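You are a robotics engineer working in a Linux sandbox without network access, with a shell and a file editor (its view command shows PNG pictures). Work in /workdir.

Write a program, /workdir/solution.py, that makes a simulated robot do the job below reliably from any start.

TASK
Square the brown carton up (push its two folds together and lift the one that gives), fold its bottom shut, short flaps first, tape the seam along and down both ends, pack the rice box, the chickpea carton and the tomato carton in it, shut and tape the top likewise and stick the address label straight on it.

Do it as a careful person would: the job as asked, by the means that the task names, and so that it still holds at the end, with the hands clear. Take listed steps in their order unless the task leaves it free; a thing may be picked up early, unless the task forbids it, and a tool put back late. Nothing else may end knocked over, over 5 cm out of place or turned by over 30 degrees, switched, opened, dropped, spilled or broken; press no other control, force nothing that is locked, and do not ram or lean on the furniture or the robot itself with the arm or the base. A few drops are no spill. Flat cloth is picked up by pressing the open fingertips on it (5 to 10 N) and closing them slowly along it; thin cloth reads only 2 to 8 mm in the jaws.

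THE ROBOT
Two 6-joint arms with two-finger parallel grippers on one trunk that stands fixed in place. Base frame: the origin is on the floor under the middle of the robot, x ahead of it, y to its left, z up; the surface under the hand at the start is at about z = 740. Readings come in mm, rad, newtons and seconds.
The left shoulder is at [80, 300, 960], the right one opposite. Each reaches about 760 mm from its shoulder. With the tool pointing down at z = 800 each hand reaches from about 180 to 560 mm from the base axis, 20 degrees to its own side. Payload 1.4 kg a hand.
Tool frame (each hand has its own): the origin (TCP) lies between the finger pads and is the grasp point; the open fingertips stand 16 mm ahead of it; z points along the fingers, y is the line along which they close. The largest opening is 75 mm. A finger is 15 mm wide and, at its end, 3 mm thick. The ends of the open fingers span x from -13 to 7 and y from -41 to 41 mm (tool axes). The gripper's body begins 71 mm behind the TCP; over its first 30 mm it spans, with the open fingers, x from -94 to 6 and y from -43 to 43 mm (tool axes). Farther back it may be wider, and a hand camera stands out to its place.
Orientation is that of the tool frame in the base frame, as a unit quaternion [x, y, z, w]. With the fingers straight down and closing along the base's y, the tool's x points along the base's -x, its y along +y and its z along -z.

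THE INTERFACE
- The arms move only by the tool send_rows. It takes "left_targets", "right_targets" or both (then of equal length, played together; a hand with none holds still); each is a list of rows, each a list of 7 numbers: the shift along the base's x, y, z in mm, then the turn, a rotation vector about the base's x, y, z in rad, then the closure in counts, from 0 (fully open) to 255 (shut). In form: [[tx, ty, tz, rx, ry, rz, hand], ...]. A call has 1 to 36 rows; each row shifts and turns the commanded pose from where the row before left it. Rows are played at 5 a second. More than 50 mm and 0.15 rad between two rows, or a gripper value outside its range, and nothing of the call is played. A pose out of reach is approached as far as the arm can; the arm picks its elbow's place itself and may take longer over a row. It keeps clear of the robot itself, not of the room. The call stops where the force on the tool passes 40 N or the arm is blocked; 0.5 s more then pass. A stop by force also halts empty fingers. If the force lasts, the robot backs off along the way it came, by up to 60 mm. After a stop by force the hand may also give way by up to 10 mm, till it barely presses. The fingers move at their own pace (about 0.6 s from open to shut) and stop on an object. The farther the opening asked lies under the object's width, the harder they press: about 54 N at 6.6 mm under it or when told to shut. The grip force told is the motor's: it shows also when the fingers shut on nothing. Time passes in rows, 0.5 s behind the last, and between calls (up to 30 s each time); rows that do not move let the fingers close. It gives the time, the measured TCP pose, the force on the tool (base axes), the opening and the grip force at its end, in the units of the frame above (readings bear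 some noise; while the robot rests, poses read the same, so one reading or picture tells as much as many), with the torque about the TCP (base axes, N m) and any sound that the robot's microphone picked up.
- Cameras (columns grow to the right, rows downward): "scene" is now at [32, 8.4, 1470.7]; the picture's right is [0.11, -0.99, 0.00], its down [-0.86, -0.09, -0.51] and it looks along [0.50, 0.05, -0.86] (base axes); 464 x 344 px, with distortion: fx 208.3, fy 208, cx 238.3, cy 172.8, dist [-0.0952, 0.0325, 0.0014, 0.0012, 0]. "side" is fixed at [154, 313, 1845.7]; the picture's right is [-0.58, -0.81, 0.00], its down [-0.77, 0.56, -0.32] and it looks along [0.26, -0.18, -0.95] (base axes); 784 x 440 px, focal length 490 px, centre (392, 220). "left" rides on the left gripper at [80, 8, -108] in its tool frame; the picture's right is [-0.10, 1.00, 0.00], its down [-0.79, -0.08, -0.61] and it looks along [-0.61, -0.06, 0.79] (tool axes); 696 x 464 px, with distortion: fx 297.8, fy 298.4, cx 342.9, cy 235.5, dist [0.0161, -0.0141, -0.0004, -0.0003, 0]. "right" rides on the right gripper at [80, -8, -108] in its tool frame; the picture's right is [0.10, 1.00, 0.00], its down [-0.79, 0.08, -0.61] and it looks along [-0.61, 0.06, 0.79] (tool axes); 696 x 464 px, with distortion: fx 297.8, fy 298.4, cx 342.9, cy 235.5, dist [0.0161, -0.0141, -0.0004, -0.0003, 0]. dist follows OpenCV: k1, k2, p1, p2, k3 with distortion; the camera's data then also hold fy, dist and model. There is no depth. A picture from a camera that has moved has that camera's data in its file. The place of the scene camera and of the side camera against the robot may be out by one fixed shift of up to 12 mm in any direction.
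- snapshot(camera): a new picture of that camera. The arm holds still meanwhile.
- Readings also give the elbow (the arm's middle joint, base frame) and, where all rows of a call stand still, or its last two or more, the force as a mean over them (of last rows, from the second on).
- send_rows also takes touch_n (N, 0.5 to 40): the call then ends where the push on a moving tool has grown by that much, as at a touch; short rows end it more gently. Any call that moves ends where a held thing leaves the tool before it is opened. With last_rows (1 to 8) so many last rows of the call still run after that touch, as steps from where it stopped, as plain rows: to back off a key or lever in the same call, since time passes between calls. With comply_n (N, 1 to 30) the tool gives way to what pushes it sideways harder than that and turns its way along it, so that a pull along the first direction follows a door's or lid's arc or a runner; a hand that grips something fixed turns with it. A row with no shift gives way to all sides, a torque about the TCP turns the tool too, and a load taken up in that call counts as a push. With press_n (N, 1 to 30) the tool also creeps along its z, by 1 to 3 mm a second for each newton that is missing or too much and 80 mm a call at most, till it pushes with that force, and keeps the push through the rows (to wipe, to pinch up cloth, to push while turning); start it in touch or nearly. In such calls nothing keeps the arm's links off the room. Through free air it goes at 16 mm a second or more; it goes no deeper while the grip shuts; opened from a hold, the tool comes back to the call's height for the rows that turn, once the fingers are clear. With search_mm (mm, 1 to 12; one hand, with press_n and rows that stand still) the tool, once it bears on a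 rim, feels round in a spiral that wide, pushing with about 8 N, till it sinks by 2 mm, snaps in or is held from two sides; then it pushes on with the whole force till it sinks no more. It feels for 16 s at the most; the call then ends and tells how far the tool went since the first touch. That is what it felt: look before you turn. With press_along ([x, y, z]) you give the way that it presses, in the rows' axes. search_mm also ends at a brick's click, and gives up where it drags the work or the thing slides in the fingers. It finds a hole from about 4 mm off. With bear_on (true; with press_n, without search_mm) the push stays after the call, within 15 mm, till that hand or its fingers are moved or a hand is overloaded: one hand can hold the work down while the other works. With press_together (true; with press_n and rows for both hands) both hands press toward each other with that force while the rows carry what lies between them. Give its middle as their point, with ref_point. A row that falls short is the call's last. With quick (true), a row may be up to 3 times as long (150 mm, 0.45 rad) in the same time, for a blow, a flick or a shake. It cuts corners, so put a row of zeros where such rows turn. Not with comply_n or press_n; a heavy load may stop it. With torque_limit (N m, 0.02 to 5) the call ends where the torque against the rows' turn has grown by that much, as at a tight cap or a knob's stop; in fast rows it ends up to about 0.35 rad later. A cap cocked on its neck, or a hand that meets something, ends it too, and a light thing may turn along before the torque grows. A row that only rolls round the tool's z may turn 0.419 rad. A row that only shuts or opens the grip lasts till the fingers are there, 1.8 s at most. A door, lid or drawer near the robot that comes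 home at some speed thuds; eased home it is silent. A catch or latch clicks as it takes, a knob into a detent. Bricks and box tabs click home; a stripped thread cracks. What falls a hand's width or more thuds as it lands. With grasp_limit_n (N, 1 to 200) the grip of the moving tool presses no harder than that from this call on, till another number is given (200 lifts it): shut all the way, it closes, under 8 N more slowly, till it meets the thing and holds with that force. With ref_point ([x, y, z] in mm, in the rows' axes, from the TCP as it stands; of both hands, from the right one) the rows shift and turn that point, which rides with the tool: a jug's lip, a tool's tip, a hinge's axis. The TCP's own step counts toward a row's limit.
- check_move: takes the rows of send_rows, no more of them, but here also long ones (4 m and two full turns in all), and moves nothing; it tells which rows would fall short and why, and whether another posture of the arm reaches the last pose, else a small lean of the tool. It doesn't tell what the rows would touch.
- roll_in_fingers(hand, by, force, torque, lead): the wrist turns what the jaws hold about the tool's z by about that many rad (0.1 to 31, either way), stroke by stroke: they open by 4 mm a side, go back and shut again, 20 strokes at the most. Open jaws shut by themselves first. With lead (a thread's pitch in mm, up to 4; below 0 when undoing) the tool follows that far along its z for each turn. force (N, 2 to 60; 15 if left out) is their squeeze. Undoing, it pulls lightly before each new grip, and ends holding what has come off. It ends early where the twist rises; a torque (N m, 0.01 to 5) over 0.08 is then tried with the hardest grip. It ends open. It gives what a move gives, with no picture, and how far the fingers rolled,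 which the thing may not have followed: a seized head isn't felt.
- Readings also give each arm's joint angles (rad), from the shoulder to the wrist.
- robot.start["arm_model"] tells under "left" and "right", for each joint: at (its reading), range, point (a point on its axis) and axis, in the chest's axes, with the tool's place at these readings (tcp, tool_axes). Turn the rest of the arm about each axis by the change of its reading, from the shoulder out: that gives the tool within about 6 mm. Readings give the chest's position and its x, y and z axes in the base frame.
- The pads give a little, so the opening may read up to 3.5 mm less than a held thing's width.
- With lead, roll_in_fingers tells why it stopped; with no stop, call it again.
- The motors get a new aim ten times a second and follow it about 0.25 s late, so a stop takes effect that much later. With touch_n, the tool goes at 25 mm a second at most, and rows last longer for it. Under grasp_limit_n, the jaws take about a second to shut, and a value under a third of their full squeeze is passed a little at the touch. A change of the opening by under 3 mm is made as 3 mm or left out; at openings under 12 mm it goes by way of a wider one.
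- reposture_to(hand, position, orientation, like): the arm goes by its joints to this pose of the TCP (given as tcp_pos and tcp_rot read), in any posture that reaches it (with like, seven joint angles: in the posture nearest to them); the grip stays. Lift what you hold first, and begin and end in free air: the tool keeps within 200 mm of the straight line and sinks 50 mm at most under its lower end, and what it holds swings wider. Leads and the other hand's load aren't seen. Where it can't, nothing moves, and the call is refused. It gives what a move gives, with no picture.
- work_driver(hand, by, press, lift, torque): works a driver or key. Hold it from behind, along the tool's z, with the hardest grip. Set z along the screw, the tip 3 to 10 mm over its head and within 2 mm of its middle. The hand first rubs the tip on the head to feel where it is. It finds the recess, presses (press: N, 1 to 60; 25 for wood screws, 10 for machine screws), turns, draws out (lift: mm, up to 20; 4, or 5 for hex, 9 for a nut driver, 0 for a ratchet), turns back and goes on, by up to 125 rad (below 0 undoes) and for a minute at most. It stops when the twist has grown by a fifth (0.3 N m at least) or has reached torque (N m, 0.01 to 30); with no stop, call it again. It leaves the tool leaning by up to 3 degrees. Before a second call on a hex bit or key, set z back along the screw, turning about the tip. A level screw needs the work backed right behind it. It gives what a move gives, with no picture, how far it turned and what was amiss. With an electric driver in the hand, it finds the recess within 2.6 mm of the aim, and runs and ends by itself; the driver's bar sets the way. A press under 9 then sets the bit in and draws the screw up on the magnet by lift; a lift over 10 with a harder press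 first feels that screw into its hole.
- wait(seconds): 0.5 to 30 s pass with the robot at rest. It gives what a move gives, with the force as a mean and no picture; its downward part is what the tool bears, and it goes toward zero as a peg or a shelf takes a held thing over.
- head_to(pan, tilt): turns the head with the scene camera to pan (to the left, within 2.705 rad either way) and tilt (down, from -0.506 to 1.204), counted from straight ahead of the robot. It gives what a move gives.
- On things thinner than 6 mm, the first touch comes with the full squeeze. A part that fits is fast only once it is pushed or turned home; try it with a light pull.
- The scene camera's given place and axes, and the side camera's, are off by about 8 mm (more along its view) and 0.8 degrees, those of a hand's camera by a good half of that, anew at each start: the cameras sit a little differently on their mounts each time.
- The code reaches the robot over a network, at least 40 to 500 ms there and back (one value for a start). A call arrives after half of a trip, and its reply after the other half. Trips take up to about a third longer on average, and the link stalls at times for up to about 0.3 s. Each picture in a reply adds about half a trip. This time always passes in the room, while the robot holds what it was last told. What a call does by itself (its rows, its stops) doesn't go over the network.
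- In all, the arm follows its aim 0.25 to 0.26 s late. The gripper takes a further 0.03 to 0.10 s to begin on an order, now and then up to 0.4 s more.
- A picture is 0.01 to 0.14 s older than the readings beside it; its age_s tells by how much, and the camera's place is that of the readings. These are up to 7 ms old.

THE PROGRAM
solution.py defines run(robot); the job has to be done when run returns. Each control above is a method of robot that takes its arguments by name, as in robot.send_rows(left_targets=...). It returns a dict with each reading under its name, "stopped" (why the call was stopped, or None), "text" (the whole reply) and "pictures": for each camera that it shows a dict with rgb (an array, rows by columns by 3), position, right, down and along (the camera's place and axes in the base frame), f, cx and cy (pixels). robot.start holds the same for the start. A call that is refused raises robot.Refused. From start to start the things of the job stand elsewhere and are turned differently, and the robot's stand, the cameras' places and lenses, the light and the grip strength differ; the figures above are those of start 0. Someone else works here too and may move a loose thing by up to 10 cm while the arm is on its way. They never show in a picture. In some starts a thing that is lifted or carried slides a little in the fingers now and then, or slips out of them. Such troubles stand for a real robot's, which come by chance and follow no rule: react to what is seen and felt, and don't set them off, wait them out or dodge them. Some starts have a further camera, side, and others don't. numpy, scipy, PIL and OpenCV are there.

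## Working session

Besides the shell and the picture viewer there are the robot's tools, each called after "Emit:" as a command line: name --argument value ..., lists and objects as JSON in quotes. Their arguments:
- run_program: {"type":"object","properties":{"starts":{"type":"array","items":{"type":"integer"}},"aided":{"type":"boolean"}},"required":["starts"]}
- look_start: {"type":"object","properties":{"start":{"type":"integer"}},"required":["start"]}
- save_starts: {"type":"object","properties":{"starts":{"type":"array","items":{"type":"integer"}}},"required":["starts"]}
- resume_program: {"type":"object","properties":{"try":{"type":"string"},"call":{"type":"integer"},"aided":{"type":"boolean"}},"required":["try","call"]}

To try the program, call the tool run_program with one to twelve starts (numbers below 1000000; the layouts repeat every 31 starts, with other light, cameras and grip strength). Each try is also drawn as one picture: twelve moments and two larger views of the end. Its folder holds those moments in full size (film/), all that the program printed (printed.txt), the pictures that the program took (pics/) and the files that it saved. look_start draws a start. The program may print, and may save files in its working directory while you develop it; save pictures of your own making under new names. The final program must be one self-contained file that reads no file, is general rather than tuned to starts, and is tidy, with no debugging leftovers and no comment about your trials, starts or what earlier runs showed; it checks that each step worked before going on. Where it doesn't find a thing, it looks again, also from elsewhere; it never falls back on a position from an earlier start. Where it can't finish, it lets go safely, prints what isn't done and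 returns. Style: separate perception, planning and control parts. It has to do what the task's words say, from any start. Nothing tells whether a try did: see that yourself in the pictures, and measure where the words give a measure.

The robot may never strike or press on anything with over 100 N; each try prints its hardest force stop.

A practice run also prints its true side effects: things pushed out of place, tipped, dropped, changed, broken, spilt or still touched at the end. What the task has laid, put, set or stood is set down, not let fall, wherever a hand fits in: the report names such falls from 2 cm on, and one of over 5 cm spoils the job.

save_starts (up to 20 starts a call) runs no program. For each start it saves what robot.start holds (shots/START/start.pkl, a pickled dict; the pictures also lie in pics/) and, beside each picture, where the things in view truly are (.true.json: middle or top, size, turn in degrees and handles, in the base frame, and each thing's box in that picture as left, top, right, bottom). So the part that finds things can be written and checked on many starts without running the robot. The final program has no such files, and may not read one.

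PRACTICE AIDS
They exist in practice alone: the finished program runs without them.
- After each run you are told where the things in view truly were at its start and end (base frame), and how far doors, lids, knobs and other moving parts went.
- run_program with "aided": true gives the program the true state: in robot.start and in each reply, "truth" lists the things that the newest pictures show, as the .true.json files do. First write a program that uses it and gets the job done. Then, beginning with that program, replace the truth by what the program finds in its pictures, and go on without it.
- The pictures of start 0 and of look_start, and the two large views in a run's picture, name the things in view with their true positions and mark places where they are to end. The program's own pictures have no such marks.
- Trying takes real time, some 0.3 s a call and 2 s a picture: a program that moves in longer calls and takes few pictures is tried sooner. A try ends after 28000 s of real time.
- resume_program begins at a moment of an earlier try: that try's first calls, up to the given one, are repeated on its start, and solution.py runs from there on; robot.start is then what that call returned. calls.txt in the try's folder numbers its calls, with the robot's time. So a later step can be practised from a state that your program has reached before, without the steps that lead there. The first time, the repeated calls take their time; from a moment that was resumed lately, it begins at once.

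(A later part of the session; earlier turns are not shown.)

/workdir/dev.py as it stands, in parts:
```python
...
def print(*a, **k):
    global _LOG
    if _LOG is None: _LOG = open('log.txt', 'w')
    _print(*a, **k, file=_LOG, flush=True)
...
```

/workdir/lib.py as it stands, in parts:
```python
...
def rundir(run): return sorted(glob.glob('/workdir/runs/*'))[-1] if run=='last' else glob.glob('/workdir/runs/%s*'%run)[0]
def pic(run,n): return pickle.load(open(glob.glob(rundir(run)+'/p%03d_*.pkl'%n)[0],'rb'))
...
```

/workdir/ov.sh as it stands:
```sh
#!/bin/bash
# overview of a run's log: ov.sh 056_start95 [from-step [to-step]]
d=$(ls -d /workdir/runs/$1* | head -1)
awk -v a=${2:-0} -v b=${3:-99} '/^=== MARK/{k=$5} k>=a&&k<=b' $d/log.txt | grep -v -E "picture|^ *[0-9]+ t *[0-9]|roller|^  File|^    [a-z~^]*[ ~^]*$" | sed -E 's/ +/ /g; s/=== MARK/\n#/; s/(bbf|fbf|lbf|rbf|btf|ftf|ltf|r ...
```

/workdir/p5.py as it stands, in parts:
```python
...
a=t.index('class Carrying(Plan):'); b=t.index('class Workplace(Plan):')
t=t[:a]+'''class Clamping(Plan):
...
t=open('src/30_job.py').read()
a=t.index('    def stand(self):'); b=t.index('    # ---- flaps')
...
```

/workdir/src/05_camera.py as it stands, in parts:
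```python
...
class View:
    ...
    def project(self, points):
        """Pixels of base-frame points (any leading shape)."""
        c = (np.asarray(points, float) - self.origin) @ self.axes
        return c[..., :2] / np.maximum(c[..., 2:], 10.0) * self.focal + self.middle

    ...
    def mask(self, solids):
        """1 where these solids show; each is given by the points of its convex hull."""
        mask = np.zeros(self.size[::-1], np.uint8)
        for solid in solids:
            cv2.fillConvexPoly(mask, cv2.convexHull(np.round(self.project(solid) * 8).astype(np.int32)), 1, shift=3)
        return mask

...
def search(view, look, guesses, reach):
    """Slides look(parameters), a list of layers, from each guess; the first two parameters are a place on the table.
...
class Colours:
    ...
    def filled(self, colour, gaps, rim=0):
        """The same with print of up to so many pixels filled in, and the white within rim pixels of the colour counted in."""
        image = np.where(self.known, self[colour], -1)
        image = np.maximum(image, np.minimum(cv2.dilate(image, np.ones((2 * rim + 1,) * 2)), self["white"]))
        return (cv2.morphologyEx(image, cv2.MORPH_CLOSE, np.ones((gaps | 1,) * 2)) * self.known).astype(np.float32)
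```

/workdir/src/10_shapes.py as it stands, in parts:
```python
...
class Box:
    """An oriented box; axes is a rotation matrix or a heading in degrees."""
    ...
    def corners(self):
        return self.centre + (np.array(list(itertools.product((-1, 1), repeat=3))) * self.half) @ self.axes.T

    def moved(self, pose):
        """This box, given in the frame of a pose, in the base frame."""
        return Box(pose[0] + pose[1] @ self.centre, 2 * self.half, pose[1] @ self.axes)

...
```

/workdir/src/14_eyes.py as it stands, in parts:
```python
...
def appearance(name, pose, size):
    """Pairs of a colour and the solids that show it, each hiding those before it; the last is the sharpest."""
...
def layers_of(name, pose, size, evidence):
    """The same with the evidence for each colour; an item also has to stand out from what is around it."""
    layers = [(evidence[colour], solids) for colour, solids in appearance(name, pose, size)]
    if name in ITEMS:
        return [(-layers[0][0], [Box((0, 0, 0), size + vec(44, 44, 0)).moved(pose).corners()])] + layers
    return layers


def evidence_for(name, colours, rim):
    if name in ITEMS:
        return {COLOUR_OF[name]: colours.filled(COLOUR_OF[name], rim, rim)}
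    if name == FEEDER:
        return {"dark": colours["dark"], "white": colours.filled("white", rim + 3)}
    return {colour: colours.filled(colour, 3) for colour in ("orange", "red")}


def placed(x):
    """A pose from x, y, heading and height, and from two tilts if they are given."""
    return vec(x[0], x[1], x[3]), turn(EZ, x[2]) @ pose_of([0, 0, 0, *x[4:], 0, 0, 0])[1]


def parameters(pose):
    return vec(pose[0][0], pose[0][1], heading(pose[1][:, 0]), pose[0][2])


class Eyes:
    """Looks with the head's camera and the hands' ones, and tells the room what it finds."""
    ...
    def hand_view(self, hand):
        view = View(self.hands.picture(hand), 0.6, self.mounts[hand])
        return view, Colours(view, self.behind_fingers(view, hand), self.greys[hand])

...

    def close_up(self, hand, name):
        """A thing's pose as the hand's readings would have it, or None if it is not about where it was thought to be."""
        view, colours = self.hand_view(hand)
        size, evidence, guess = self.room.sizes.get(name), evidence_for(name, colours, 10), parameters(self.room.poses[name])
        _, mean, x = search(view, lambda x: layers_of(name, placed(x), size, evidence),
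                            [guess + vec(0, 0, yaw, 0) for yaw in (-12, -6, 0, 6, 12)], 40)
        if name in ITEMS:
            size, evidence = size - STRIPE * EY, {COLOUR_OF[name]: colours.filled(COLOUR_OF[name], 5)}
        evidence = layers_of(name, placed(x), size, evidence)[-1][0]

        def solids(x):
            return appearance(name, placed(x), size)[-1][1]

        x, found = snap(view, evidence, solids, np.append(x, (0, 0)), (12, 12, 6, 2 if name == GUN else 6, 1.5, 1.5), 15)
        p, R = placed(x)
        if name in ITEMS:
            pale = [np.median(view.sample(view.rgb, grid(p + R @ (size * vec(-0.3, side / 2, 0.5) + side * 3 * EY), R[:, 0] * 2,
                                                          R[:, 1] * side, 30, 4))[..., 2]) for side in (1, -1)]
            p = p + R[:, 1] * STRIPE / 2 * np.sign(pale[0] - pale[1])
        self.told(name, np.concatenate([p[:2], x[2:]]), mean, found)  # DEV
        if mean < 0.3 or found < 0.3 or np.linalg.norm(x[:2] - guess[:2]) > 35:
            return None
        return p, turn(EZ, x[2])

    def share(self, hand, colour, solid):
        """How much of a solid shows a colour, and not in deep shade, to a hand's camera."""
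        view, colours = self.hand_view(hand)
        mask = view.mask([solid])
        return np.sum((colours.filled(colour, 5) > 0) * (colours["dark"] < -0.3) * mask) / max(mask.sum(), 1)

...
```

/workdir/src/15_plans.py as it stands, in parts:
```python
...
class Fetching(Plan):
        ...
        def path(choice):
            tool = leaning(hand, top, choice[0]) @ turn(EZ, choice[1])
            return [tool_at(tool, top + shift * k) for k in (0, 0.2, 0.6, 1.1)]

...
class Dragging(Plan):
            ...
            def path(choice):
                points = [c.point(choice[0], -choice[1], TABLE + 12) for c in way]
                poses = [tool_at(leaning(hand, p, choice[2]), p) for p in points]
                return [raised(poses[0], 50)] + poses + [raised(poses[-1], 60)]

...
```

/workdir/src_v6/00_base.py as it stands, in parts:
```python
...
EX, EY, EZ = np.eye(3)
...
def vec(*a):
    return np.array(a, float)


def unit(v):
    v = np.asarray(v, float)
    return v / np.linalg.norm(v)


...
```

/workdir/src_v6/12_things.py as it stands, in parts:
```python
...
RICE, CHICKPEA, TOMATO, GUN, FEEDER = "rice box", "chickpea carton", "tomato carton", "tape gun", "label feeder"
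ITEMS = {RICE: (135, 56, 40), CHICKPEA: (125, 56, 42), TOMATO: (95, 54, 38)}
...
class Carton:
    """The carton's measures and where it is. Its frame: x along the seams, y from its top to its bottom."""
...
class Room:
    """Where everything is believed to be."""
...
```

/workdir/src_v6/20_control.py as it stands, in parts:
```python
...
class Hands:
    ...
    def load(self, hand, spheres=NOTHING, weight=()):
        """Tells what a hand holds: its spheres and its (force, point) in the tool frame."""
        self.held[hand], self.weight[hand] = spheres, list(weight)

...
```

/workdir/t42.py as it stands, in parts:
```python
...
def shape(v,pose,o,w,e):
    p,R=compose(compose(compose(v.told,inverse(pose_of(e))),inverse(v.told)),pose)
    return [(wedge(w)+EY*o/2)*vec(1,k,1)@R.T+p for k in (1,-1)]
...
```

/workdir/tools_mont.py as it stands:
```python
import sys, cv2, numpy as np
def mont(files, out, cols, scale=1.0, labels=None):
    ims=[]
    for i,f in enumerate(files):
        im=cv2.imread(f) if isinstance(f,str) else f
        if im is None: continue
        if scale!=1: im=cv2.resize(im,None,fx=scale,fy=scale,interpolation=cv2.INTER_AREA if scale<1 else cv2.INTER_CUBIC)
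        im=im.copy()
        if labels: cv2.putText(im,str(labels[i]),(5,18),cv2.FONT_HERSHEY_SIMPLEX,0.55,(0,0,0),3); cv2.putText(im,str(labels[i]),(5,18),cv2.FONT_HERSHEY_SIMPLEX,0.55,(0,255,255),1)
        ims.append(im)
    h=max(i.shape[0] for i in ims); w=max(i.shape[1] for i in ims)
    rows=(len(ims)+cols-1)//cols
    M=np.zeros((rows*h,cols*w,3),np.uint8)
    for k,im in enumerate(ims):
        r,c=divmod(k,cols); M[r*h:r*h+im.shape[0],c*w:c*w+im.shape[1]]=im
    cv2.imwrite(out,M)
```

```bash
cd /workdir && python3 - <<'E'
import cv2,numpy as np
ims=[cv2.imread(f'runs/076_start{s}/p{n:03d}_scene.jpg') for s,n in ((205,48),(204,54),(204,56),(203,0)) if n]
cv2.imwrite('v/a.png',np.hstack(ims))
E
```

```text
(no output)
```

View /workdir/v/a.png

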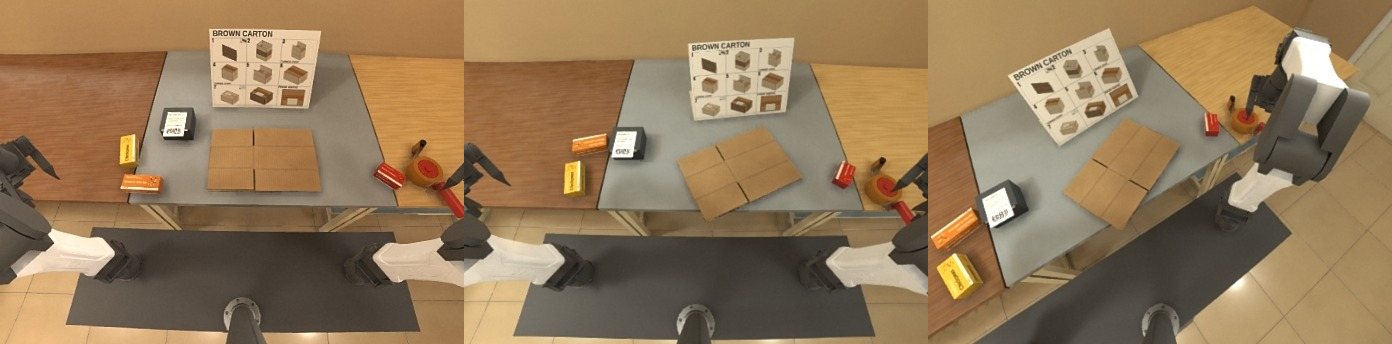

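```bash
cd /workdir && ./ov.sh 076_start203 7 7 1800; awk '/MARK.*step 8/,/MARK.*step 10/' runs/076_start203/log.txt | cut -c1-220
```

```text
|# 267 step 7 turn the carton over t 483| Turning 0.64| Carrying 1.0| moved=False tip 90 [ 449.8 -109.5] 95.1 (7099 0.89 0.83) (7099 0.89 0.83) ERR [0. 0.4] 0.7 miss 2 bbf=90 fbf=90 lbf=92 lw=87 rbf=93| spans [242 242 241 241 241]| C=0 tip 90 [402.6 3.5] 90.0 (7389 0.89 0.93) ERR [1.8 2.1] 0.3 miss 2 bbf=90 fbf=90 lbf=92 lw=87 rbf=93| Carrying 0.98| moved=False tip 90 [402.1 3.6] 90.1 (7318 0.88 0.93) (7318 0.88 0.93) ERR [1.2 2.2] 0.4 miss 2 bbf=90 fbf=90 lbf=92 lw=87 rbf=93 rw=87| spans [243 243 242 242 242 241 241]| faces 180 1.12 0.0 -0.01| faces 90 1.12 0.01 -0.04| faces 270 1.12 0.0 -0.05| faces 360 1.12 0.0 -0.01| C=0 tip 180 [461.1 2.2] 89.6 (6650 0.82 0.86) (6600 0.80 0.67) (6713 0.84 0.86) (6650 0.82 0.86) ERR [-0.3 3.3] 0.2 miss 3 bbf=90 fbf=90 lbf=90 lw=87 | Carrying 0.64| moved=False tip 180 [461.2 2.6] 89.7 (6460 0.79 0.88) (6460 0.79 0.88) ERR [-0.3 3.6] 0.2 miss 3 bbf=90 fbf=90 lbf=90 lw=87 | spans [242 242 242 242 242 242 242 242]| faces 270 0.61 0.02 -0.0| faces 90 0.61 0.02 0.0| faces 180 0.62 0.02 -0.0| faces 360 0.62 0.02 -0.0| C=0 tip 270 [453.3 -1.2] 87.8 (6533 0.84 1.00) (6471 0.82 0.87) (6494 0.83 0.97) (6492 0.83 0.97) ERR [ 2.2 -2.3] -0.2 miss 3 bbf=90 fbf=90 lbf=89 lw=87 rbf=89 rw=87|

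=== MARK 305 step 8 spread the short top flaps t 544
306 t548.3 | l [230 520 990] e[-1.9 -2.7 1. ] r[0 0 0] F[0 2 0] o0.0 
307 t551.9 | r [230 -520 990] e[2.7 1.3 -2.1] r[1 0 0] F[0 0 -1] o0.0 
    plan Spreading 1.0
308 t556.2 | l [453 91 963] e[-2.3 1.6 -1.5] r[0 0 0] F[-2 1 -1] o0.0 
309 t560.6 | r [446 -93 963] e[-3.1 -0.2 1.3] r[0 0 0] F[-1 -1 0] o0.0 
310 picture scene
   moved=False tip 270 [453.6  -2.4] 87.4   (5809 0.87 1.02) (5809 0.87 1.02) ERR [ 2.5 -3.5] -0.6 miss 3 bbf=90 btf=0 bw=92 ftf=0 lbf=89 ltf=2 lw=87 rbf=89 rtf=0 rw=87
311 t564.0 | l [456 183 865] e[4.6 -12.1  7.5] r[-3 -1 0] F[0 -1 4] o0.0 | r [442 -185 865] e[5.4 9. 6.7] r[3 -1 0] F[0 2 4] o0.0 
312 t565.6 | l [456 169 965] e[1.1 1.8 0.7] r[0 0 0] F[-2 0 -1] o0.0 | r [443 -171 965] e[0. -0.2 -1.5] r[0 0 0] F[1 1 -1] o0.0 
313 t569.4 | l [230 520 990] e[3.4 -2.3 -3.4] r[0 0 0] F[1 1 1] o0.0 
314 t573.2 | r [230 -520 990] e[1.2 0.2 1.6] r[0 0 0] F[0 1 -2] o0.0 
315 picture scene
     faces 270 0.7 0.01 -0.0
   C=0 tip 270 [453.1  -0.6] 87.4   (7369 0.80 0.84) (6459 0.83 0.56) ERR [ 2.  -2.6] -0.0 miss 1 ltf=-33 rtf=-35
=== MARK 315 step 9 pack the rice box t 573
316 picture scene
   saw rice [ 370  294 -148] [0.81] ERR [ 2.3  0.2 -0. ] 1
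317 picture scene
   C=0 tip 270 [453.   -0.7] 87.5   (7394 0.80 0.85) ERR [ 1.9 -2.6] 0.0 miss 1 ltf=-33 rtf=-35
    plan Packing 0.86
318 t576.3 | l [370 294 844] e[-3.7 1.8 5.8] r[0 0 0] F[-1 0 1] o75.0 
319 picture left
   saw rice [ 381  303 -149] [0.81, 0.87] ERR [12.7  8.9 -4.3] 0
320 t577.7 | l [381 303 813] e[0.7 -0.3 -0.8] r[0 0 0] F[1 0 0] o75.0 
321 picture left
   saw rice [ 415  245 -149] [0.47, 0.84] ERR [ 34.6   5.4 -23.1] 0
322 t581.4 | l [230 520 990] e[-0.1 1.8 -2.3] r[0 0 0] F[1 0 -1] o75.0 
323 picture scene
   saw rice [ 383  241 -149] [0.83] ERR [ 3.   0.7 -0. ] 0
    plan Packing 0.81
324 t584.2 | l [383 241 844] e[2.8 -2.4 2. ] r[0 0 0] F[-1 0 1] o75.0 
325 picture left
   saw rice [ 383  242 -148] [0.8, 1.0] ERR [ 2.7  2.3 -1.5] 1
326 t585.6 | l [383 242 816] e[-1.2 -0.6 1.2] r[0 0 0] F[0 0 1] o75.0 
327 picture left
   saw rice [ 391  258 -148] [0.74, 0.63] ERR [11.  18.1 -3.5] 1
328 t587.5 | l [391 258 766] e[-0.5 -1.2 -1.2] r[-1 0 0] F[1 0 0] o75.0 
329 t589.7 | l [391 258 766] e[-1.4 1. -1.4] r[0 0 0] F[0 0 0] o58.0 
330 t590.9 | l [393 258 837] e[0.5 0.9 -4.2] r[0 0 0] F[0 0 -4] o55.9 
331 t598.3 | l [462 188 958] e[0.3 1.3 -3.5] r[0 0 1] F[-2 0 -3] o55.9 
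332 picture scene
   moved=False tip 270 [453.1  -0.4] 87.4   (7757 0.85 0.90) (7757 0.85 0.90) ERR [ 1.8 -1.4] -0.6 miss 2 bbf=90 btf=0 bw=92 fbf=90 ftf=0 lbf=89 ltf=-33 lw=87
333 t602.0 | l [495 -38 830] e[-4.1 -0.9 3.4] r[0 1 0] F[0 1 4] o55.9 
334 t603.2 | l [495 -38 797] e[4.6 -9.4 9.5] r[-2 -1 0] F[-1 -1 8] o55.9 
335 t604.3 | l [500 -48 805] e[0. 0. 0.] r[0 0 0] F[-1 0 0] o55.9 TOUCH1l
   rests 23.244638599599853
336 t606.1 | l [500 -48 805] e[-0.1 0.3 -0.9] r[0 0 0] F[1 -1 0] o64.8 
337 t607.5 | l [471 -30 853] e[0. 0. 0.] r[0 0 0] F[-2 1 -1] o64.0 stopped in row 5 (left hand): the held thing left the tool; the commanded pose is now the measured one
338 t609.1 | l [455 49 941] e[-1.3 0.4 -0.3] r[0 0 0] F[0 -2 0] o64.0 
339 picture left
   share rice box 0.156
340 t614.4 | l [230 520 990] e[0.8 -0.2 0.3] r[0 0 -1] F[0 2 0] o64.0 
=== MARK 340 step 10 pack the chickpea carton t 614
```

```bash
cd /workdir && python3 - <<'E'
import cv2,numpy as np,glob
ims=[cv2.resize(cv2.imread(glob.glob(f'runs/076_start203/p{n:03d}_*.jpg')[0]),(464,320)) for n in (325,327,332,339,341)]
ims.append(cv2.resize(cv2.imread(sorted(glob.glob('runs/076_start203/film/*'))[-1]),(464,320)))
cv2.imwrite('v/a.png',np.vstack([np.hstack(ims[:3]),np.hstack(ims[3:])]))
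E
ls runs/076_start203/film/
```

```text
00_0s.png
01_104s.png
02_213s.png
03_308s.png
04_398s.png
05_475s.png
06_487s.png
07_544s.png
08_598s.png
09_616s.png
10_616s.png
11_617s.png
```

View /workdir/v/a.png

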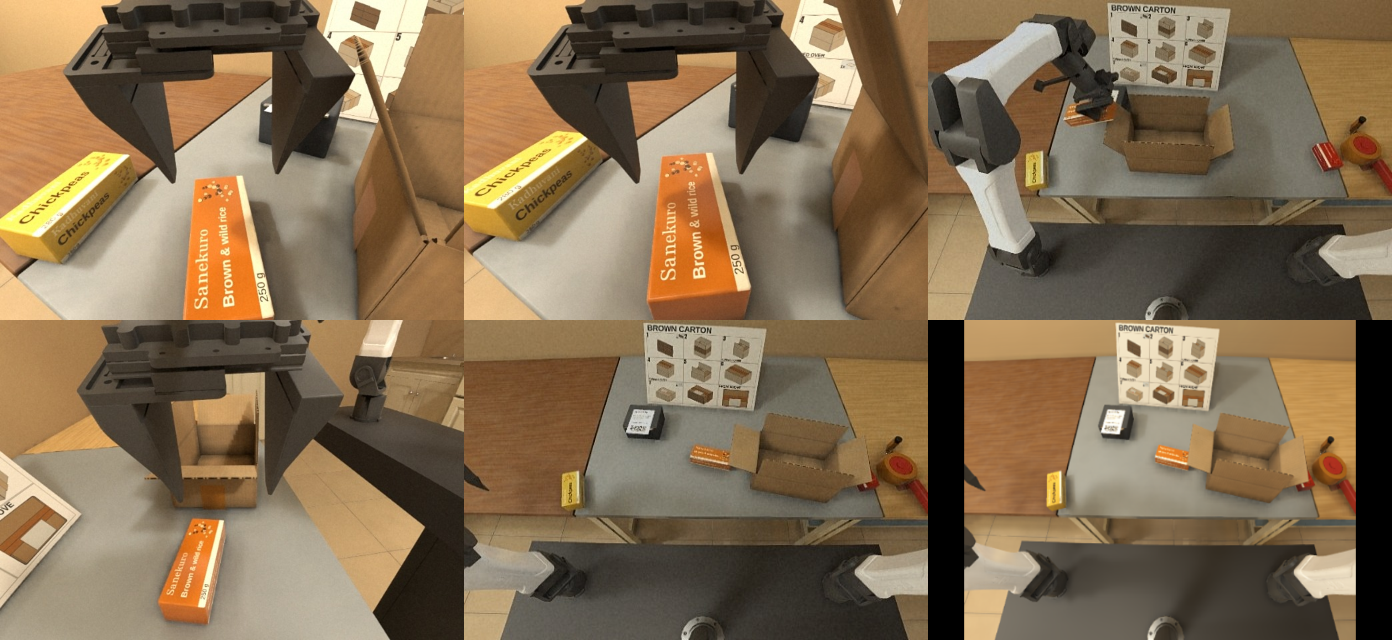

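```bash
cd /workdir && cat > /tmp/t2.py <<'E'
import sys; sys.path.insert(0,'/workdir')
exec(open('/workdir/lib.py').read())
for n in (325,327,332):
    d=pic('076_start203',n); t=d['truth'].get('rice box'); r=d['read']
    p=np.array(r['left_tcp_pos']); R=Rot.from_quat(r['left_tcp_rot']).as_matrix()
    print(n,{k:t[k] for k in t if k in('centre','yaw','tilt')}, p, (R*100).T.round().tolist(), R.T@(np.array(t['centre'])-p))
import pickle
st=pickle.load(open('/workdir/runs/076_start203/state340.pkl','rb')); print(st['packing'])
E
python3 /tmp/t2.py; python3 - <<'E'
import cv2,numpy as np,glob
a=cv2.imread('/workdir/runs/076_start203/p332_scene.jpg')[20:200,100:340]
b=cv2.imread('/workdir/runs/076_start203/film/08_598s.png')
cv2.imwrite('/workdir/v/a.png',np.hstack([cv2.resize(a,(720,540),interpolation=cv2.INTER_CUBIC),cv2.resize(b,(int(b.shape[1]*540/b.shape[0]),540))]))
E
```

```text
325 {'centre': [380.0, 240.0, 760.0], 'yaw': 31.0, 'tilt': 0} [385.8 238.3 846. ] [[-81.0, -49.0, -34.0], [-52.0, 86.0, -0.0], [29.0, 17.0, -94.0]] [32.8  4.8 79.6]
327 {'centre': [380.0, 240.0, 760.0], 'yaw': 31.0, 'tilt': 0} [381.5 241.7 816.7] [[-80.0, -50.0, -34.0], [-53.0, 85.0, 0.0], [29.0, 18.0, -94.0]] [21.4 -0.8 52.6]
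332 {'centre': [463.0, 212.0, 940.0], 'yaw': -93.0, 'tilt': 19} [462.3 189.8 954.3] [[3.0, 94.0, -35.0], [100.0, -3.0, -0.0], [-1.0, -35.0, -94.0]] [25.8 -0.1  5.7]
{'rice box': [(array([0., 0., 9.]), array([[-0.9,  0. ,  0.3],
       [ 0. ,  1. ,  0. ],
       [-0.3,  0. , -0.9]])), 0]}
```

View /workdir/v/a.png

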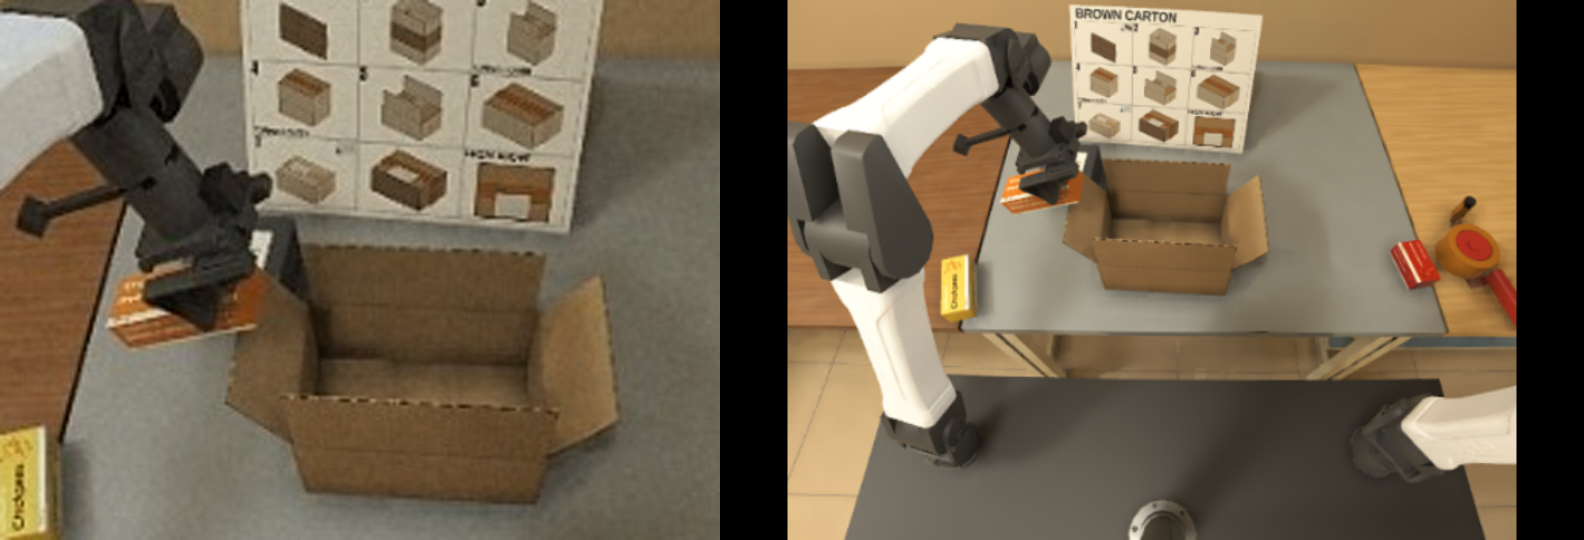

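```bash
cd /workdir && cat > /tmp/ev.py <<'E'
import sys; sys.path.insert(0,'/workdir')
exec(open('/workdir/lib.py').read())
import pickle,builtins
class FH(Hands):
    def __init__(s,d,room):
        s.read=d['read']; s.room=room; s.held=d['held']; s.d=d
        class R: head_to=lambda *a,**k:None
        s.robot=R()
    def picture(s,cam): return s.d['pic']
def load_room(st):
    room=Room(); vars(room).update(st); room.poses=dict(room.poses); c=st['carton'] and dict(st['carton'])
    room.carton=c and Carton(c.pop('centre'),**c); return room
Eyes.count=lambda s:None
LAST={}
Eyes.told=lambda s,name,x,*a: LAST.update(x=np.array(x),a=[float(v) for v in a if np.isscalar(v)])
Eyes.told_carton=lambda s,*a: LAST.setdefault('fits',[]).append(a)
Eyes.told_roller=lambda s,*a:None
def eyes_at(run,n):
    d=pic(run,n); room=load_room(d['room']); E=Eyes(FH(d,room),room)
    sts=sorted(glob.glob(rundir(run)+'/state*.pkl')); st=pickle.load(open(sts[1],'rb'))
    vars(E).update(st['eyes']); E.pan=0.0
    return E,d
def draw(view,solids,im=None,col=(0,255,0),z=1):
    if im is None: im=cv2.resize(np.clip(view.rgb[...,::-1],0,255).astype(np.uint8),None,fx=z,fy=z,interpolation=cv2.INTER_CUBIC)
    for s in solids: cv2.polylines(im,[cv2.convexHull(np.round((view.project(s)+0.5)*z-0.5).astype(np.int32))],True,col,1)
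    return im
def evim(e,z=1): return cv2.resize(cv2.cvtColor((e*127+128).clip(0,255).astype(np.uint8),cv2.COLOR_GRAY2BGR),None,fx=z,fy=z,interpolation=cv2.INTER_NEAREST)
E
cat > /tmp/t3.py <<'E'
exec(open('/tmp/ev.py').read())
ims=[]
for n in (319,327):
    E,d=eyes_at('076_start203',n); name=RICE
    view,colours=E.hand_view('left'); size=E.room.sizes[name]; ev=evidence_for(name,colours,10); guess=parameters(E.room.poses[name])
    _,mean,x=search(view,lambda x: layers_of(name,placed(x),size,ev),[guess+vec(0,0,yaw,0) for yaw in (-12,-6,0,6,12)],40)
    r=E.close_up('left',name); print(guess,x,LAST,d['truth']['rice box']['centre'])
    S=lambda pose: appearance(name,pose,size)[-1][1]
    im=draw(view,S(placed(x)),col=(255,0,0)); draw(view,S(r),im)
    ims+= [im[::-1,::-1],evim(colours.filled('orange',5))[::-1,::-1]]
cv2.imwrite('/workdir/v/a.png',np.vstack([np.hstack(ims[:2]),np.hstack(ims[2:])]))
E
python3 /tmp/t3.py
```

```text
[ 370.3  294.2 -148.4  760. ] [ 377.6  302.8 -148.4  760. ] {'x': array([ 380.7,  302.9, -149.3,  755.7,    0.7,   -3.6]), 'a': [0.812933087348938, 0.8703125486982629]} [368.0, 294.0, 760.0]
[ 383.   240.7 -148.5  760. ] [ 392.9  250.5 -148.5  760. ] {'x': array([ 391. ,  258.1, -147.8,  756.5,   -0.3,   -3.8]), 'a': [0.7442245483398438, 0.6341119963547279]} [380.0, 240.0, 760.0]
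```

View /workdir/v/a.png

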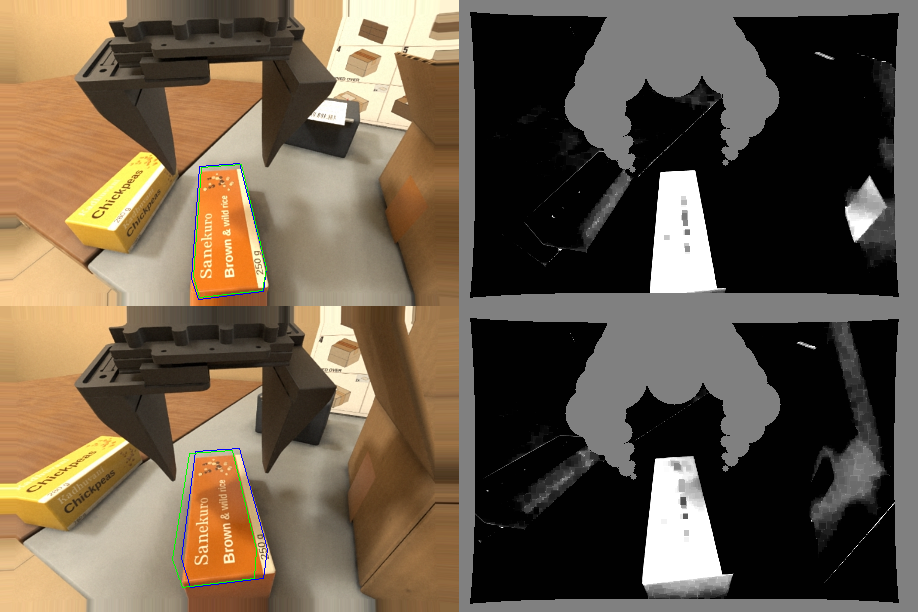

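```bash
cd /workdir && cat > /tmp/t4.py <<'E'
exec(open('/tmp/ev.py').read())
import re,inspect
src=open('/workdir/src/14_eyes.py').read()
body=src[src.index('    def close_up'):src.index('    def share')]
import textwrap
def variant(*subs):
    b=textwrap.dedent(body)
    for o,n in subs: assert o in b; b=b.replace(o,n)
    ns=dict(globals()); exec(b,ns); return ns['close_up']
V1=variant(('''    evidence = layers_of(name, placed(x), size, evidence)[-1][0]
''','''    evidence = layers_of(name, placed(x), size, evidence)[-1][0]
    if name in ITEMS:
        p, R = placed(x)
        near = np.sign((view.origin - p) @ R[:, 0]) * (size[0] / 2 + 15)
        evidence = evidence * (view.mask([Box((near, 0, 0), (70, 130, size[2])).moved((p, R)).corners()]) == 0)
'''))
rows=[]
for run in sorted(glob.glob('/workdir/runs/0[67]*')):
    r=os.path.basename(run)
    if r<'060': continue
    try: L=open(run+'/log.txt').read()
    except: continue
    for n,hand,nm in re.findall(r'(\d+) picture (left|right)\n   saw (rice|chic|toma)',L):
        try: E,d=eyes_at(r,int(n))
        except Exception as e: continue
        name={'rice':RICE,'chic':CHICKPEA,'toma':TOMATO}[nm]; t=d['truth'].get(name)
        if not t or hand not in getattr(E,'mounts',{}) or hand not in E.greys: continue
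        if np.linalg.norm(E.room.poses[name][0]-t['centre'])>30: continue
        R=Rot.from_quat(d['read'][hand+'_tcp_rot']).as_matrix(); f=unit(-R[:,0]*vec(1,1,0)); s=np.cross(EZ,f); out=[]
        for F in (Eyes.close_up,V1):
            F(E,hand,name); e=vec(*LAST['x'][:2],LAST['x'][3])-t['centre']; out+=[e@f,e@s,e[2],LAST['a'][1]*100]
        rows.append((r,int(n),nm,out))
A=np.array([o for *_,o in rows]); print(len(A)); print('mean',A.mean(0)); print('sd',A.std(0)); print('max',np.abs(A).max(0))
for r in rows:
    if abs(r[3][0])>8 or abs(r[3][4])>8 or r[3][7]<45: print(r[:3],np.array(r[3]))
D=np.array([np.subtract(b[3],a[3]) for a,b in zip(rows,rows[1:]) if a[0]==b[0] and b[1]-a[1]==2]); print('diff sd',D.std(0),np.abs(D).max(0))
E
time python3 /tmp/t4.py
```

```text
137
mean [ 3.9 -1.2  0.8 92.7  0.  -1.2  2.6 98.1]
sd [5.8 3.5 2.9 7.9 6.6 3.4 3.9 7.4]
max [ 22.9  10.7   8.9 100.   25.   10.7  25.7 101.8]
('063_start129', 22, 'rice') [ 14.1  -3.8   1.4  75.5 -13.3  -0.5  25.3  81.7]
('063_start129', 24, 'rice') [14.4 -2.5 -0.2 77.   8.4 -2.3  2.5 84.1]
('063_start144', 19, 'chic') [ 11.9  -0.1   5.5  73.9  -0.2   0.1   5.5 100. ]
('063_start148', 8, 'chic') [ -9.1  -0.5   3.6 100.   -9.   -0.6   3.3 101.2]
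('063_start148', 10, 'chic') [ -2.8  -1.9  -0.   88.9  -9.3  -1.5   1.9 100. ]
('063_start148', 237, 'chic') [22.9 -0.  -1.4 64.  23.  -0.  -1.6 60.5]
('063_start148', 239, 'chic') [19.3 -0.  -2.1 66.7 19.3 -0.  -2.1 65.7]
('068_start129', 22, 'rice') [ 14.6  -3.6   1.8  75.6 -13.3  -0.2  25.7  80.9]
('068_start129', 24, 'rice') [14.2 -2.3 -0.1 81.6  8.1 -2.2  2.7 85.7]
('068_start148', 8, 'chic') [  0.3  -1.2   3.3  83.1  -9.1  -1.    3.1 100. ]
('068_start148', 10, 'chic') [ -2.4  -1.7   0.7  84.7  -8.4  -1.4   2.2 100. ]
('069_start124', 22, 'toma') [  8.5   3.4  -1.7  93.2   4.2   3.5   1.6 100. ]
('069_start124', 301, 'rice') [ 9.2 -1.2 -3.  72.9 -3.2 -1.  -0.7 98.8]
('069_start124', 315, 'chic') [ -2.5  -1.1  -0.8  98.2  -8.6  -0.9   1.2 100. ]
('069_start124', 350, 'toma') [  8.2   5.3   0.7  94.7   3.8   5.2   3.3 100. ]
('069_start133', 137, 'rice') [18.6 -1.4  0.5 83.7 11.  -1.4  4.  93.1]
('069_start133', 139, 'rice') [15.3  1.1  1.  87.3 10.5  1.2  3.1 92.1]
('069_start148', 8, 'chic') [ -9.   -0.8   3.3 100.   -8.9  -0.8   3.1 101.2]
('069_start148', 10, 'chic') [ -2.6  -1.7  -0.1  91.7  -9.   -1.4   1.8 100. ]
('073_start148', 333, 'chic') [ 9.3 -0.9 -0.8 73.9 24.3 -1.2 -1.6 56.7]
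('075_start157', 285, 'rice') [10.9 -4.5  6.5 99.   7.3 -4.5  8.  98.6]
('075_start157', 287, 'rice') [13.1 -2.4  5.6 91.9 11.1 -2.4  6.2 90.4]
('076_start200', 22, 'toma') [ -4.7   1.9  -4.2  81.7 -10.8   1.9  -2.2 100. ]
('076_start200', 24, 'toma') [ -2.9   1.8  -4.6  92.2  -9.5   1.7  -3.3 100. ]
('076_start201', 8, 'chic') [ -3.6  -3.8   1.7  84.6  -9.6  -3.3   3.3 100. ]
('076_start201', 10, 'chic') [ -1.5  -4.9  -0.   90.1  -8.   -4.6   1.8 100. ]
('076_start203', 22, 'rice') [ 12.4  -0.2  -4.7  79.6   0.7   1.5  -2.3 100. ]
('076_start203', 24, 'rice') [11.8 -1.9 -2.3 77.6  0.4 -1.6 -1.8 99.7]
('076_start203', 319, 'rice') [ 15.5   1.   -4.3  87.    2.4   1.3  -1.8 100. ]
('076_start203', 327, 'rice') [ 18.9   9.5  -3.5  63.4   3.7   9.4  -1.4 100. ]
('076_start204', 28, 'rice') [ 5.9 -2.4  0.8 81.9 25.  -2.6  1.4 68.7]
('076_start204', 30, 'rice') [ 5.5 -0.9  7.8 60.4 22.1 -2.1  1.5 68.5]
('076_start207', 10, 'chic') [ 3.9 -5.3  7.2 90.5  8.3 -5.3  6.8 99.9]
('076_start207', 22, 'rice') [ 10.5  -0.3  -2.2  95.7   4.6   0.5   0.7 100. ]
diff sd [3.6 1.6 1.4 7.5 5.4 1.6 3.7 5.5] [15.6  8.9  6.9 36.6 30.7  8.8 22.9 43.3]
real	0m24.824s
user	0m23.603s
sys	0m1.196s
```

```bash
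cd /workdir && awk '/MARK.*step 6/,0' runs/076_start207/log.txt | grep -v picture | cut -c1-190 | sed -E 's/ +/ /g' | sed -n 1,72p
```

```text
=== MARK 177 step 6 tape the bottom t 368
 plan Carrying 1.0
178 t374.1 | l [360 43 901] e[0.8 -0.5 -0.3] r[0 0 0] F[2 0 -1] o0.0 
179 t377.7 | r [458 -290 901] e[2.7 0.2 0.7] r[0 0 0] F[-2 3 0] o0.0 
 moved=False tip 90 [ 413.5 -125.4] 106.2 (50.0, 50.0) (5250 0.70 0.72) (5250 0.70 0.72) ERR [2.4 1. ] 0.6 miss 3 bbf=37 btf=0 bw=92 fbf=50 lbf=95 ltf=1 lw=87 rbf=91 rtf=0 rw=87
181 t379.8 | l [368 14 901] e[0.2 0.6 -0.6] r[0 0 0] F[-1 0 1] o0.0 | r [449 -262 901] e[-1.4 -0.5 -0.8] r[0 0 0] F[2 -1 0] o0.0 
182 t381.9 | l [373 3 895] e[0. 0. 0.] r[0 0 0] F[-1 5 0] o0.0 | r [448 -250 897] e[0. 0. 0.] r[0 0 0] F[2 -5 1] o0.0 
183 t383.6 | l [396 8 900] e[0. 0. 0.] r[0 0 0] F[-2 5 -1] o0.0 | r [456 -246 909] e[0. 0. 0.] r[0 0 0] F[0 -4 -1] o0.0 
184 t385.1 | l [446 16 899] e[0. 0. 0.] r[0 0 0] F[-2 8 -1] o0.0 | r [472 -242 906] e[0. 0. 0.] r[0 0 0] F[0 -6 0] o0.0 
185 t386.6 | l [448 15 887] e[0. 0. 0.] r[0 0 0] F[0 7 2] o0.0 | r [476 -244 890] e[0. 0. 0.] r[0 0 0] F[0 -8 3] o0.0 
 spans [240 238 237 237]
186 t388.9 | l [441 61 901] e[-0.9 -13.5 9.9] r[-4 0 -2] F[1 0 0] o0.0 | r [474 -285 901] e[-9.8 14.8 6.4] r[4 3 1] F[-2 0 1] o0.0 
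 C=0 tip 90 [ 460.1 -108.7] 95.5 (50.0, 50.0) (5469 0.78 0.81) ERR [9. 2.5] -0.5 miss 3 bbf=37 btf=0 bw=92 fbf=50 lbf=95 ltf=1 lw=87 rbf=91 rtf=0 rw=87
188 t393.7 | l [230 520 990] e[-0.2 1.6 -2.6] r[0 0 0] F[-1 0 0] o0.0 
189 t397.4 | r [230 -520 990] e[-0.5 1.4 -0.3] r[0 -1 0] F[1 0 1] o0.0 
 saw tape [ 455 -621 32] [0.72] ERR [ 2.9 7.3 -0. ] 1
 C=0 tip 90 [ 460.3 -108. ] 95.2 (50.0, 50.0) (5247 0.74 0.80) ERR [8.2 2.2] -0.6 miss 2 rbf=91 rtf=0 rw=87
 plan Taking 0.92
192 t402.2 | r [426 -659 839] e[-0.6 -0.7 2.1] r[0 0 0] F[0 0 0] o60.2 
 saw tape [ 463 -619 27] [0.86, 0.91] ERR [10.6 8.8 2.3] -2
194 t404.0 | r [430 -655 814] e[-0.3 0.2 -1.3] r[0 0 0] F[0 0 1] o60.2 
 saw tape [ 462 -620 28] [0.86, 0.82] ERR [10.3 8.1 1.8] -2
196 t406.1 | r [430 -656 766] e[-0.6 0.4 0.8] r[0 0 0] F[0 -1 0] o60.2 
197 t408.2 | r [430 -656 766] e[0.2 0.6 1.9] r[0 0 0] F[0 0 4] o22.0 
198 t409.8 | r [436 -654 842] e[-5.4 -1.2 -8.8] r[-1 2 0] F[0 0 -4] o22.0 
 plan Taping 0.8
199 t417.4 | r [585 -399 1010] e[-1.7 0.4 -20.5] r[2 4 0] F[1 0 -4] o22.0 
200 t419.0 | r [585 -399 968] e[-2.8 1.8 -22.5] r[1 4 0] F[0 1 -3] o22.0 
201 t421.8 | r [585 -399 914] e[-2.9 -1.2 -9.6] r[1 3 0] F[-2 0 -1] o22.0 
 roller [-212.4 95.4 -175.8] off [ 0. 0. -14.3]
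 ROLLER seen [-224.4 101.4 -175.8] 0.85 true [-218.8 104.3 -173.5] carton off [-1.8 -9.6] 0.6
203 t425.7 | r [485 -365 1111] e[-2.4 -0.1 -17.9] r[1 4 0] F[1 -1 -4] o22.0 
204 t431.3 | l [455 -46 1018] e[-2. -0.3 4.6] r[0 0 0] F[1 -1 1] o74.2 
205 t434.4 | l [445 -34 925] e[22.4 -14.8 14.6] r[-5 -6 -1] F[0 -2 5] o74.5 
206 t435.8 | l [439 -24 913] e[16.3 -12.1 9.3] r[-4 -4 -1] F[2 -2 9] o74.9 
207 t437.2 | l [438 -24 894] e[25.9 -13.5 20.7] r[-4 -7 -2] F[0 3 20] o75.2 
208 t438.5 | r [483 -342 1102] e[-3.3 0.2 -22.2] r[1 5 0] F[0 -1 -4] o22.0 
 roller [-157.5 -3.2 -1. ] off [ 12. -6. -14.3]
 ROLLER seen [-153. -4.7 -1. ] 1.08 true [-166.5 40.6 -0.6] carton off [ 11.5 -38.2] -3.2
210 t440.8 | r [485 -347 1051] e[-3.2 -0.9 -21.1] r[1 5 0] F[0 0 -3] o22.0 
 roller [-158.8 -1.6 -50.5] off [ 7.5 -4.5 -14.3]
211 t442.5 | r [483 -319 1052] e[-3.2 -0.1 -20.8] r[0 5 0] F[0 0 -5] o22.0 
 roller [-130.3 -1.2 -49.3] off [ 7.5 -4.5 -14.3]
212 t444.3 | r [478 -301 1046] e[-1.2 -17.9 -17.4] r[-6 3 -4] F[0 -5 -4] o22.0 
 roller [-120.9 -7.9 -47.1] off [ 7.5 -4.5 -14.3]
213 t445.8 | r [477 -286 1048] e[0.9 -23.8 -18.6] r[-8 3 -6] F[1 -8 -4] o22.0 
 roller [-132.6 -2.7 -49.9] off [ 22.1 -4.5 -14.3]
214 t448.6 | r [476 -283 1086] e[0.7 -25.1 -24.8] r[-8 3 -6] F[0 -7 -4] o22.0 
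 roller [-134.6 -5.5 -17.5] off [ 24.9 -4.5 -14.3]
 NO RIP
215 t451.7 | r [482 -307 1053] e[-2.4 -2.7 -22.7] r[-1 5 0] F[1 -1 -4] o22.0 
 roller [-140.3 -0.6 -51.8] off [ 24.9 -4.5 -14.3]
216 t453.8 | r [474 -277 1047] e[3.7 -30.5 -17.3] r[-11 2 -7] F[0 -8 -5] o22.0 
 roller [-133.2 -2.9 -49.6] off [ 24.9 -4.5 -14.3]
217 t456.5 | r [474 -277 1085] e[2.5 -29.8 -23.3] r[-10 3 -7] F[0 -8 -5] o22.0 
 roller [-130.9 -7.8 -16.2] off [ 24.9 -4.5 -14.3]
218 t458.0 | l [464 -37 914] e[3.9 -1.6 4. ] r[0 -1 0] F[1 1 9] o74.9 | r [480 -306 1084] e[-3. -4.2 -20.6] r[-1 5 -1] F[0 0 -5] o22.0 
219 t459.5 | l [464 -37 959] e[1.7 -2.7 -2.3] r[0 0 0] F[-2 1 0] o74.2 
220 t464.7 | l [230 520 990] e[0.7 1.3 0. ] r[0 -1 0] F[0 0 0] o74.2 
221 t466.4 | r [481 -349 1194] e[-2.1 3.3 -18.8] r[1 4 0] F[-1 0 -5] o22.0 
!!! Failure('the tape does not run')
222 t467.7 | r [460 -347 1231] e[-1.6 1.5 -23.4] r[1 4 0] F[1 0 -4] o22.0 
223 t473.5 | r [431 -656 835] e[-3.8 -1.9 -3.7] r[-1 2 0] F[1 -2 -5] o22.0 
224 t475.0 | r [432 -657 782] e[-5.2 -3.5 -3.6] r[-1 2 0] F[0 0 -4] o22.0 
225 t476.4 | r [426 -659 770] e[0. 0. 0.] r[0 0 0] F[1 -2 0] o22.0 TOUCH1r
 rests 6.400013616431806
226 t478.1 | r [426 -659 770] e[0. 0. 0.3] r[0 0 0] F[0 -1 0] o59.8 
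227 t479.7 | r [426 -659 839] e[0.4 0.5 -0.1] r[0 0 0] F[-2 1 0] o59.8 
228 t483.2 | r [230 -520 990] e[-0.3 -0.6 -0.2] r[0 0 0] F[1 -2 0] o59.8 
 saw tape [ 447 -619 37] [0.72] ERR [ 1.9 6.9 -0. ] 1
 C=0 tip 90 [447.8 -78.9] 88.7 (50.0, 50.0) (5465 0.77 0.72) ERR [15.3 1.2] -0.7 miss 1 rbf=90
 plan Taking 0.84
```

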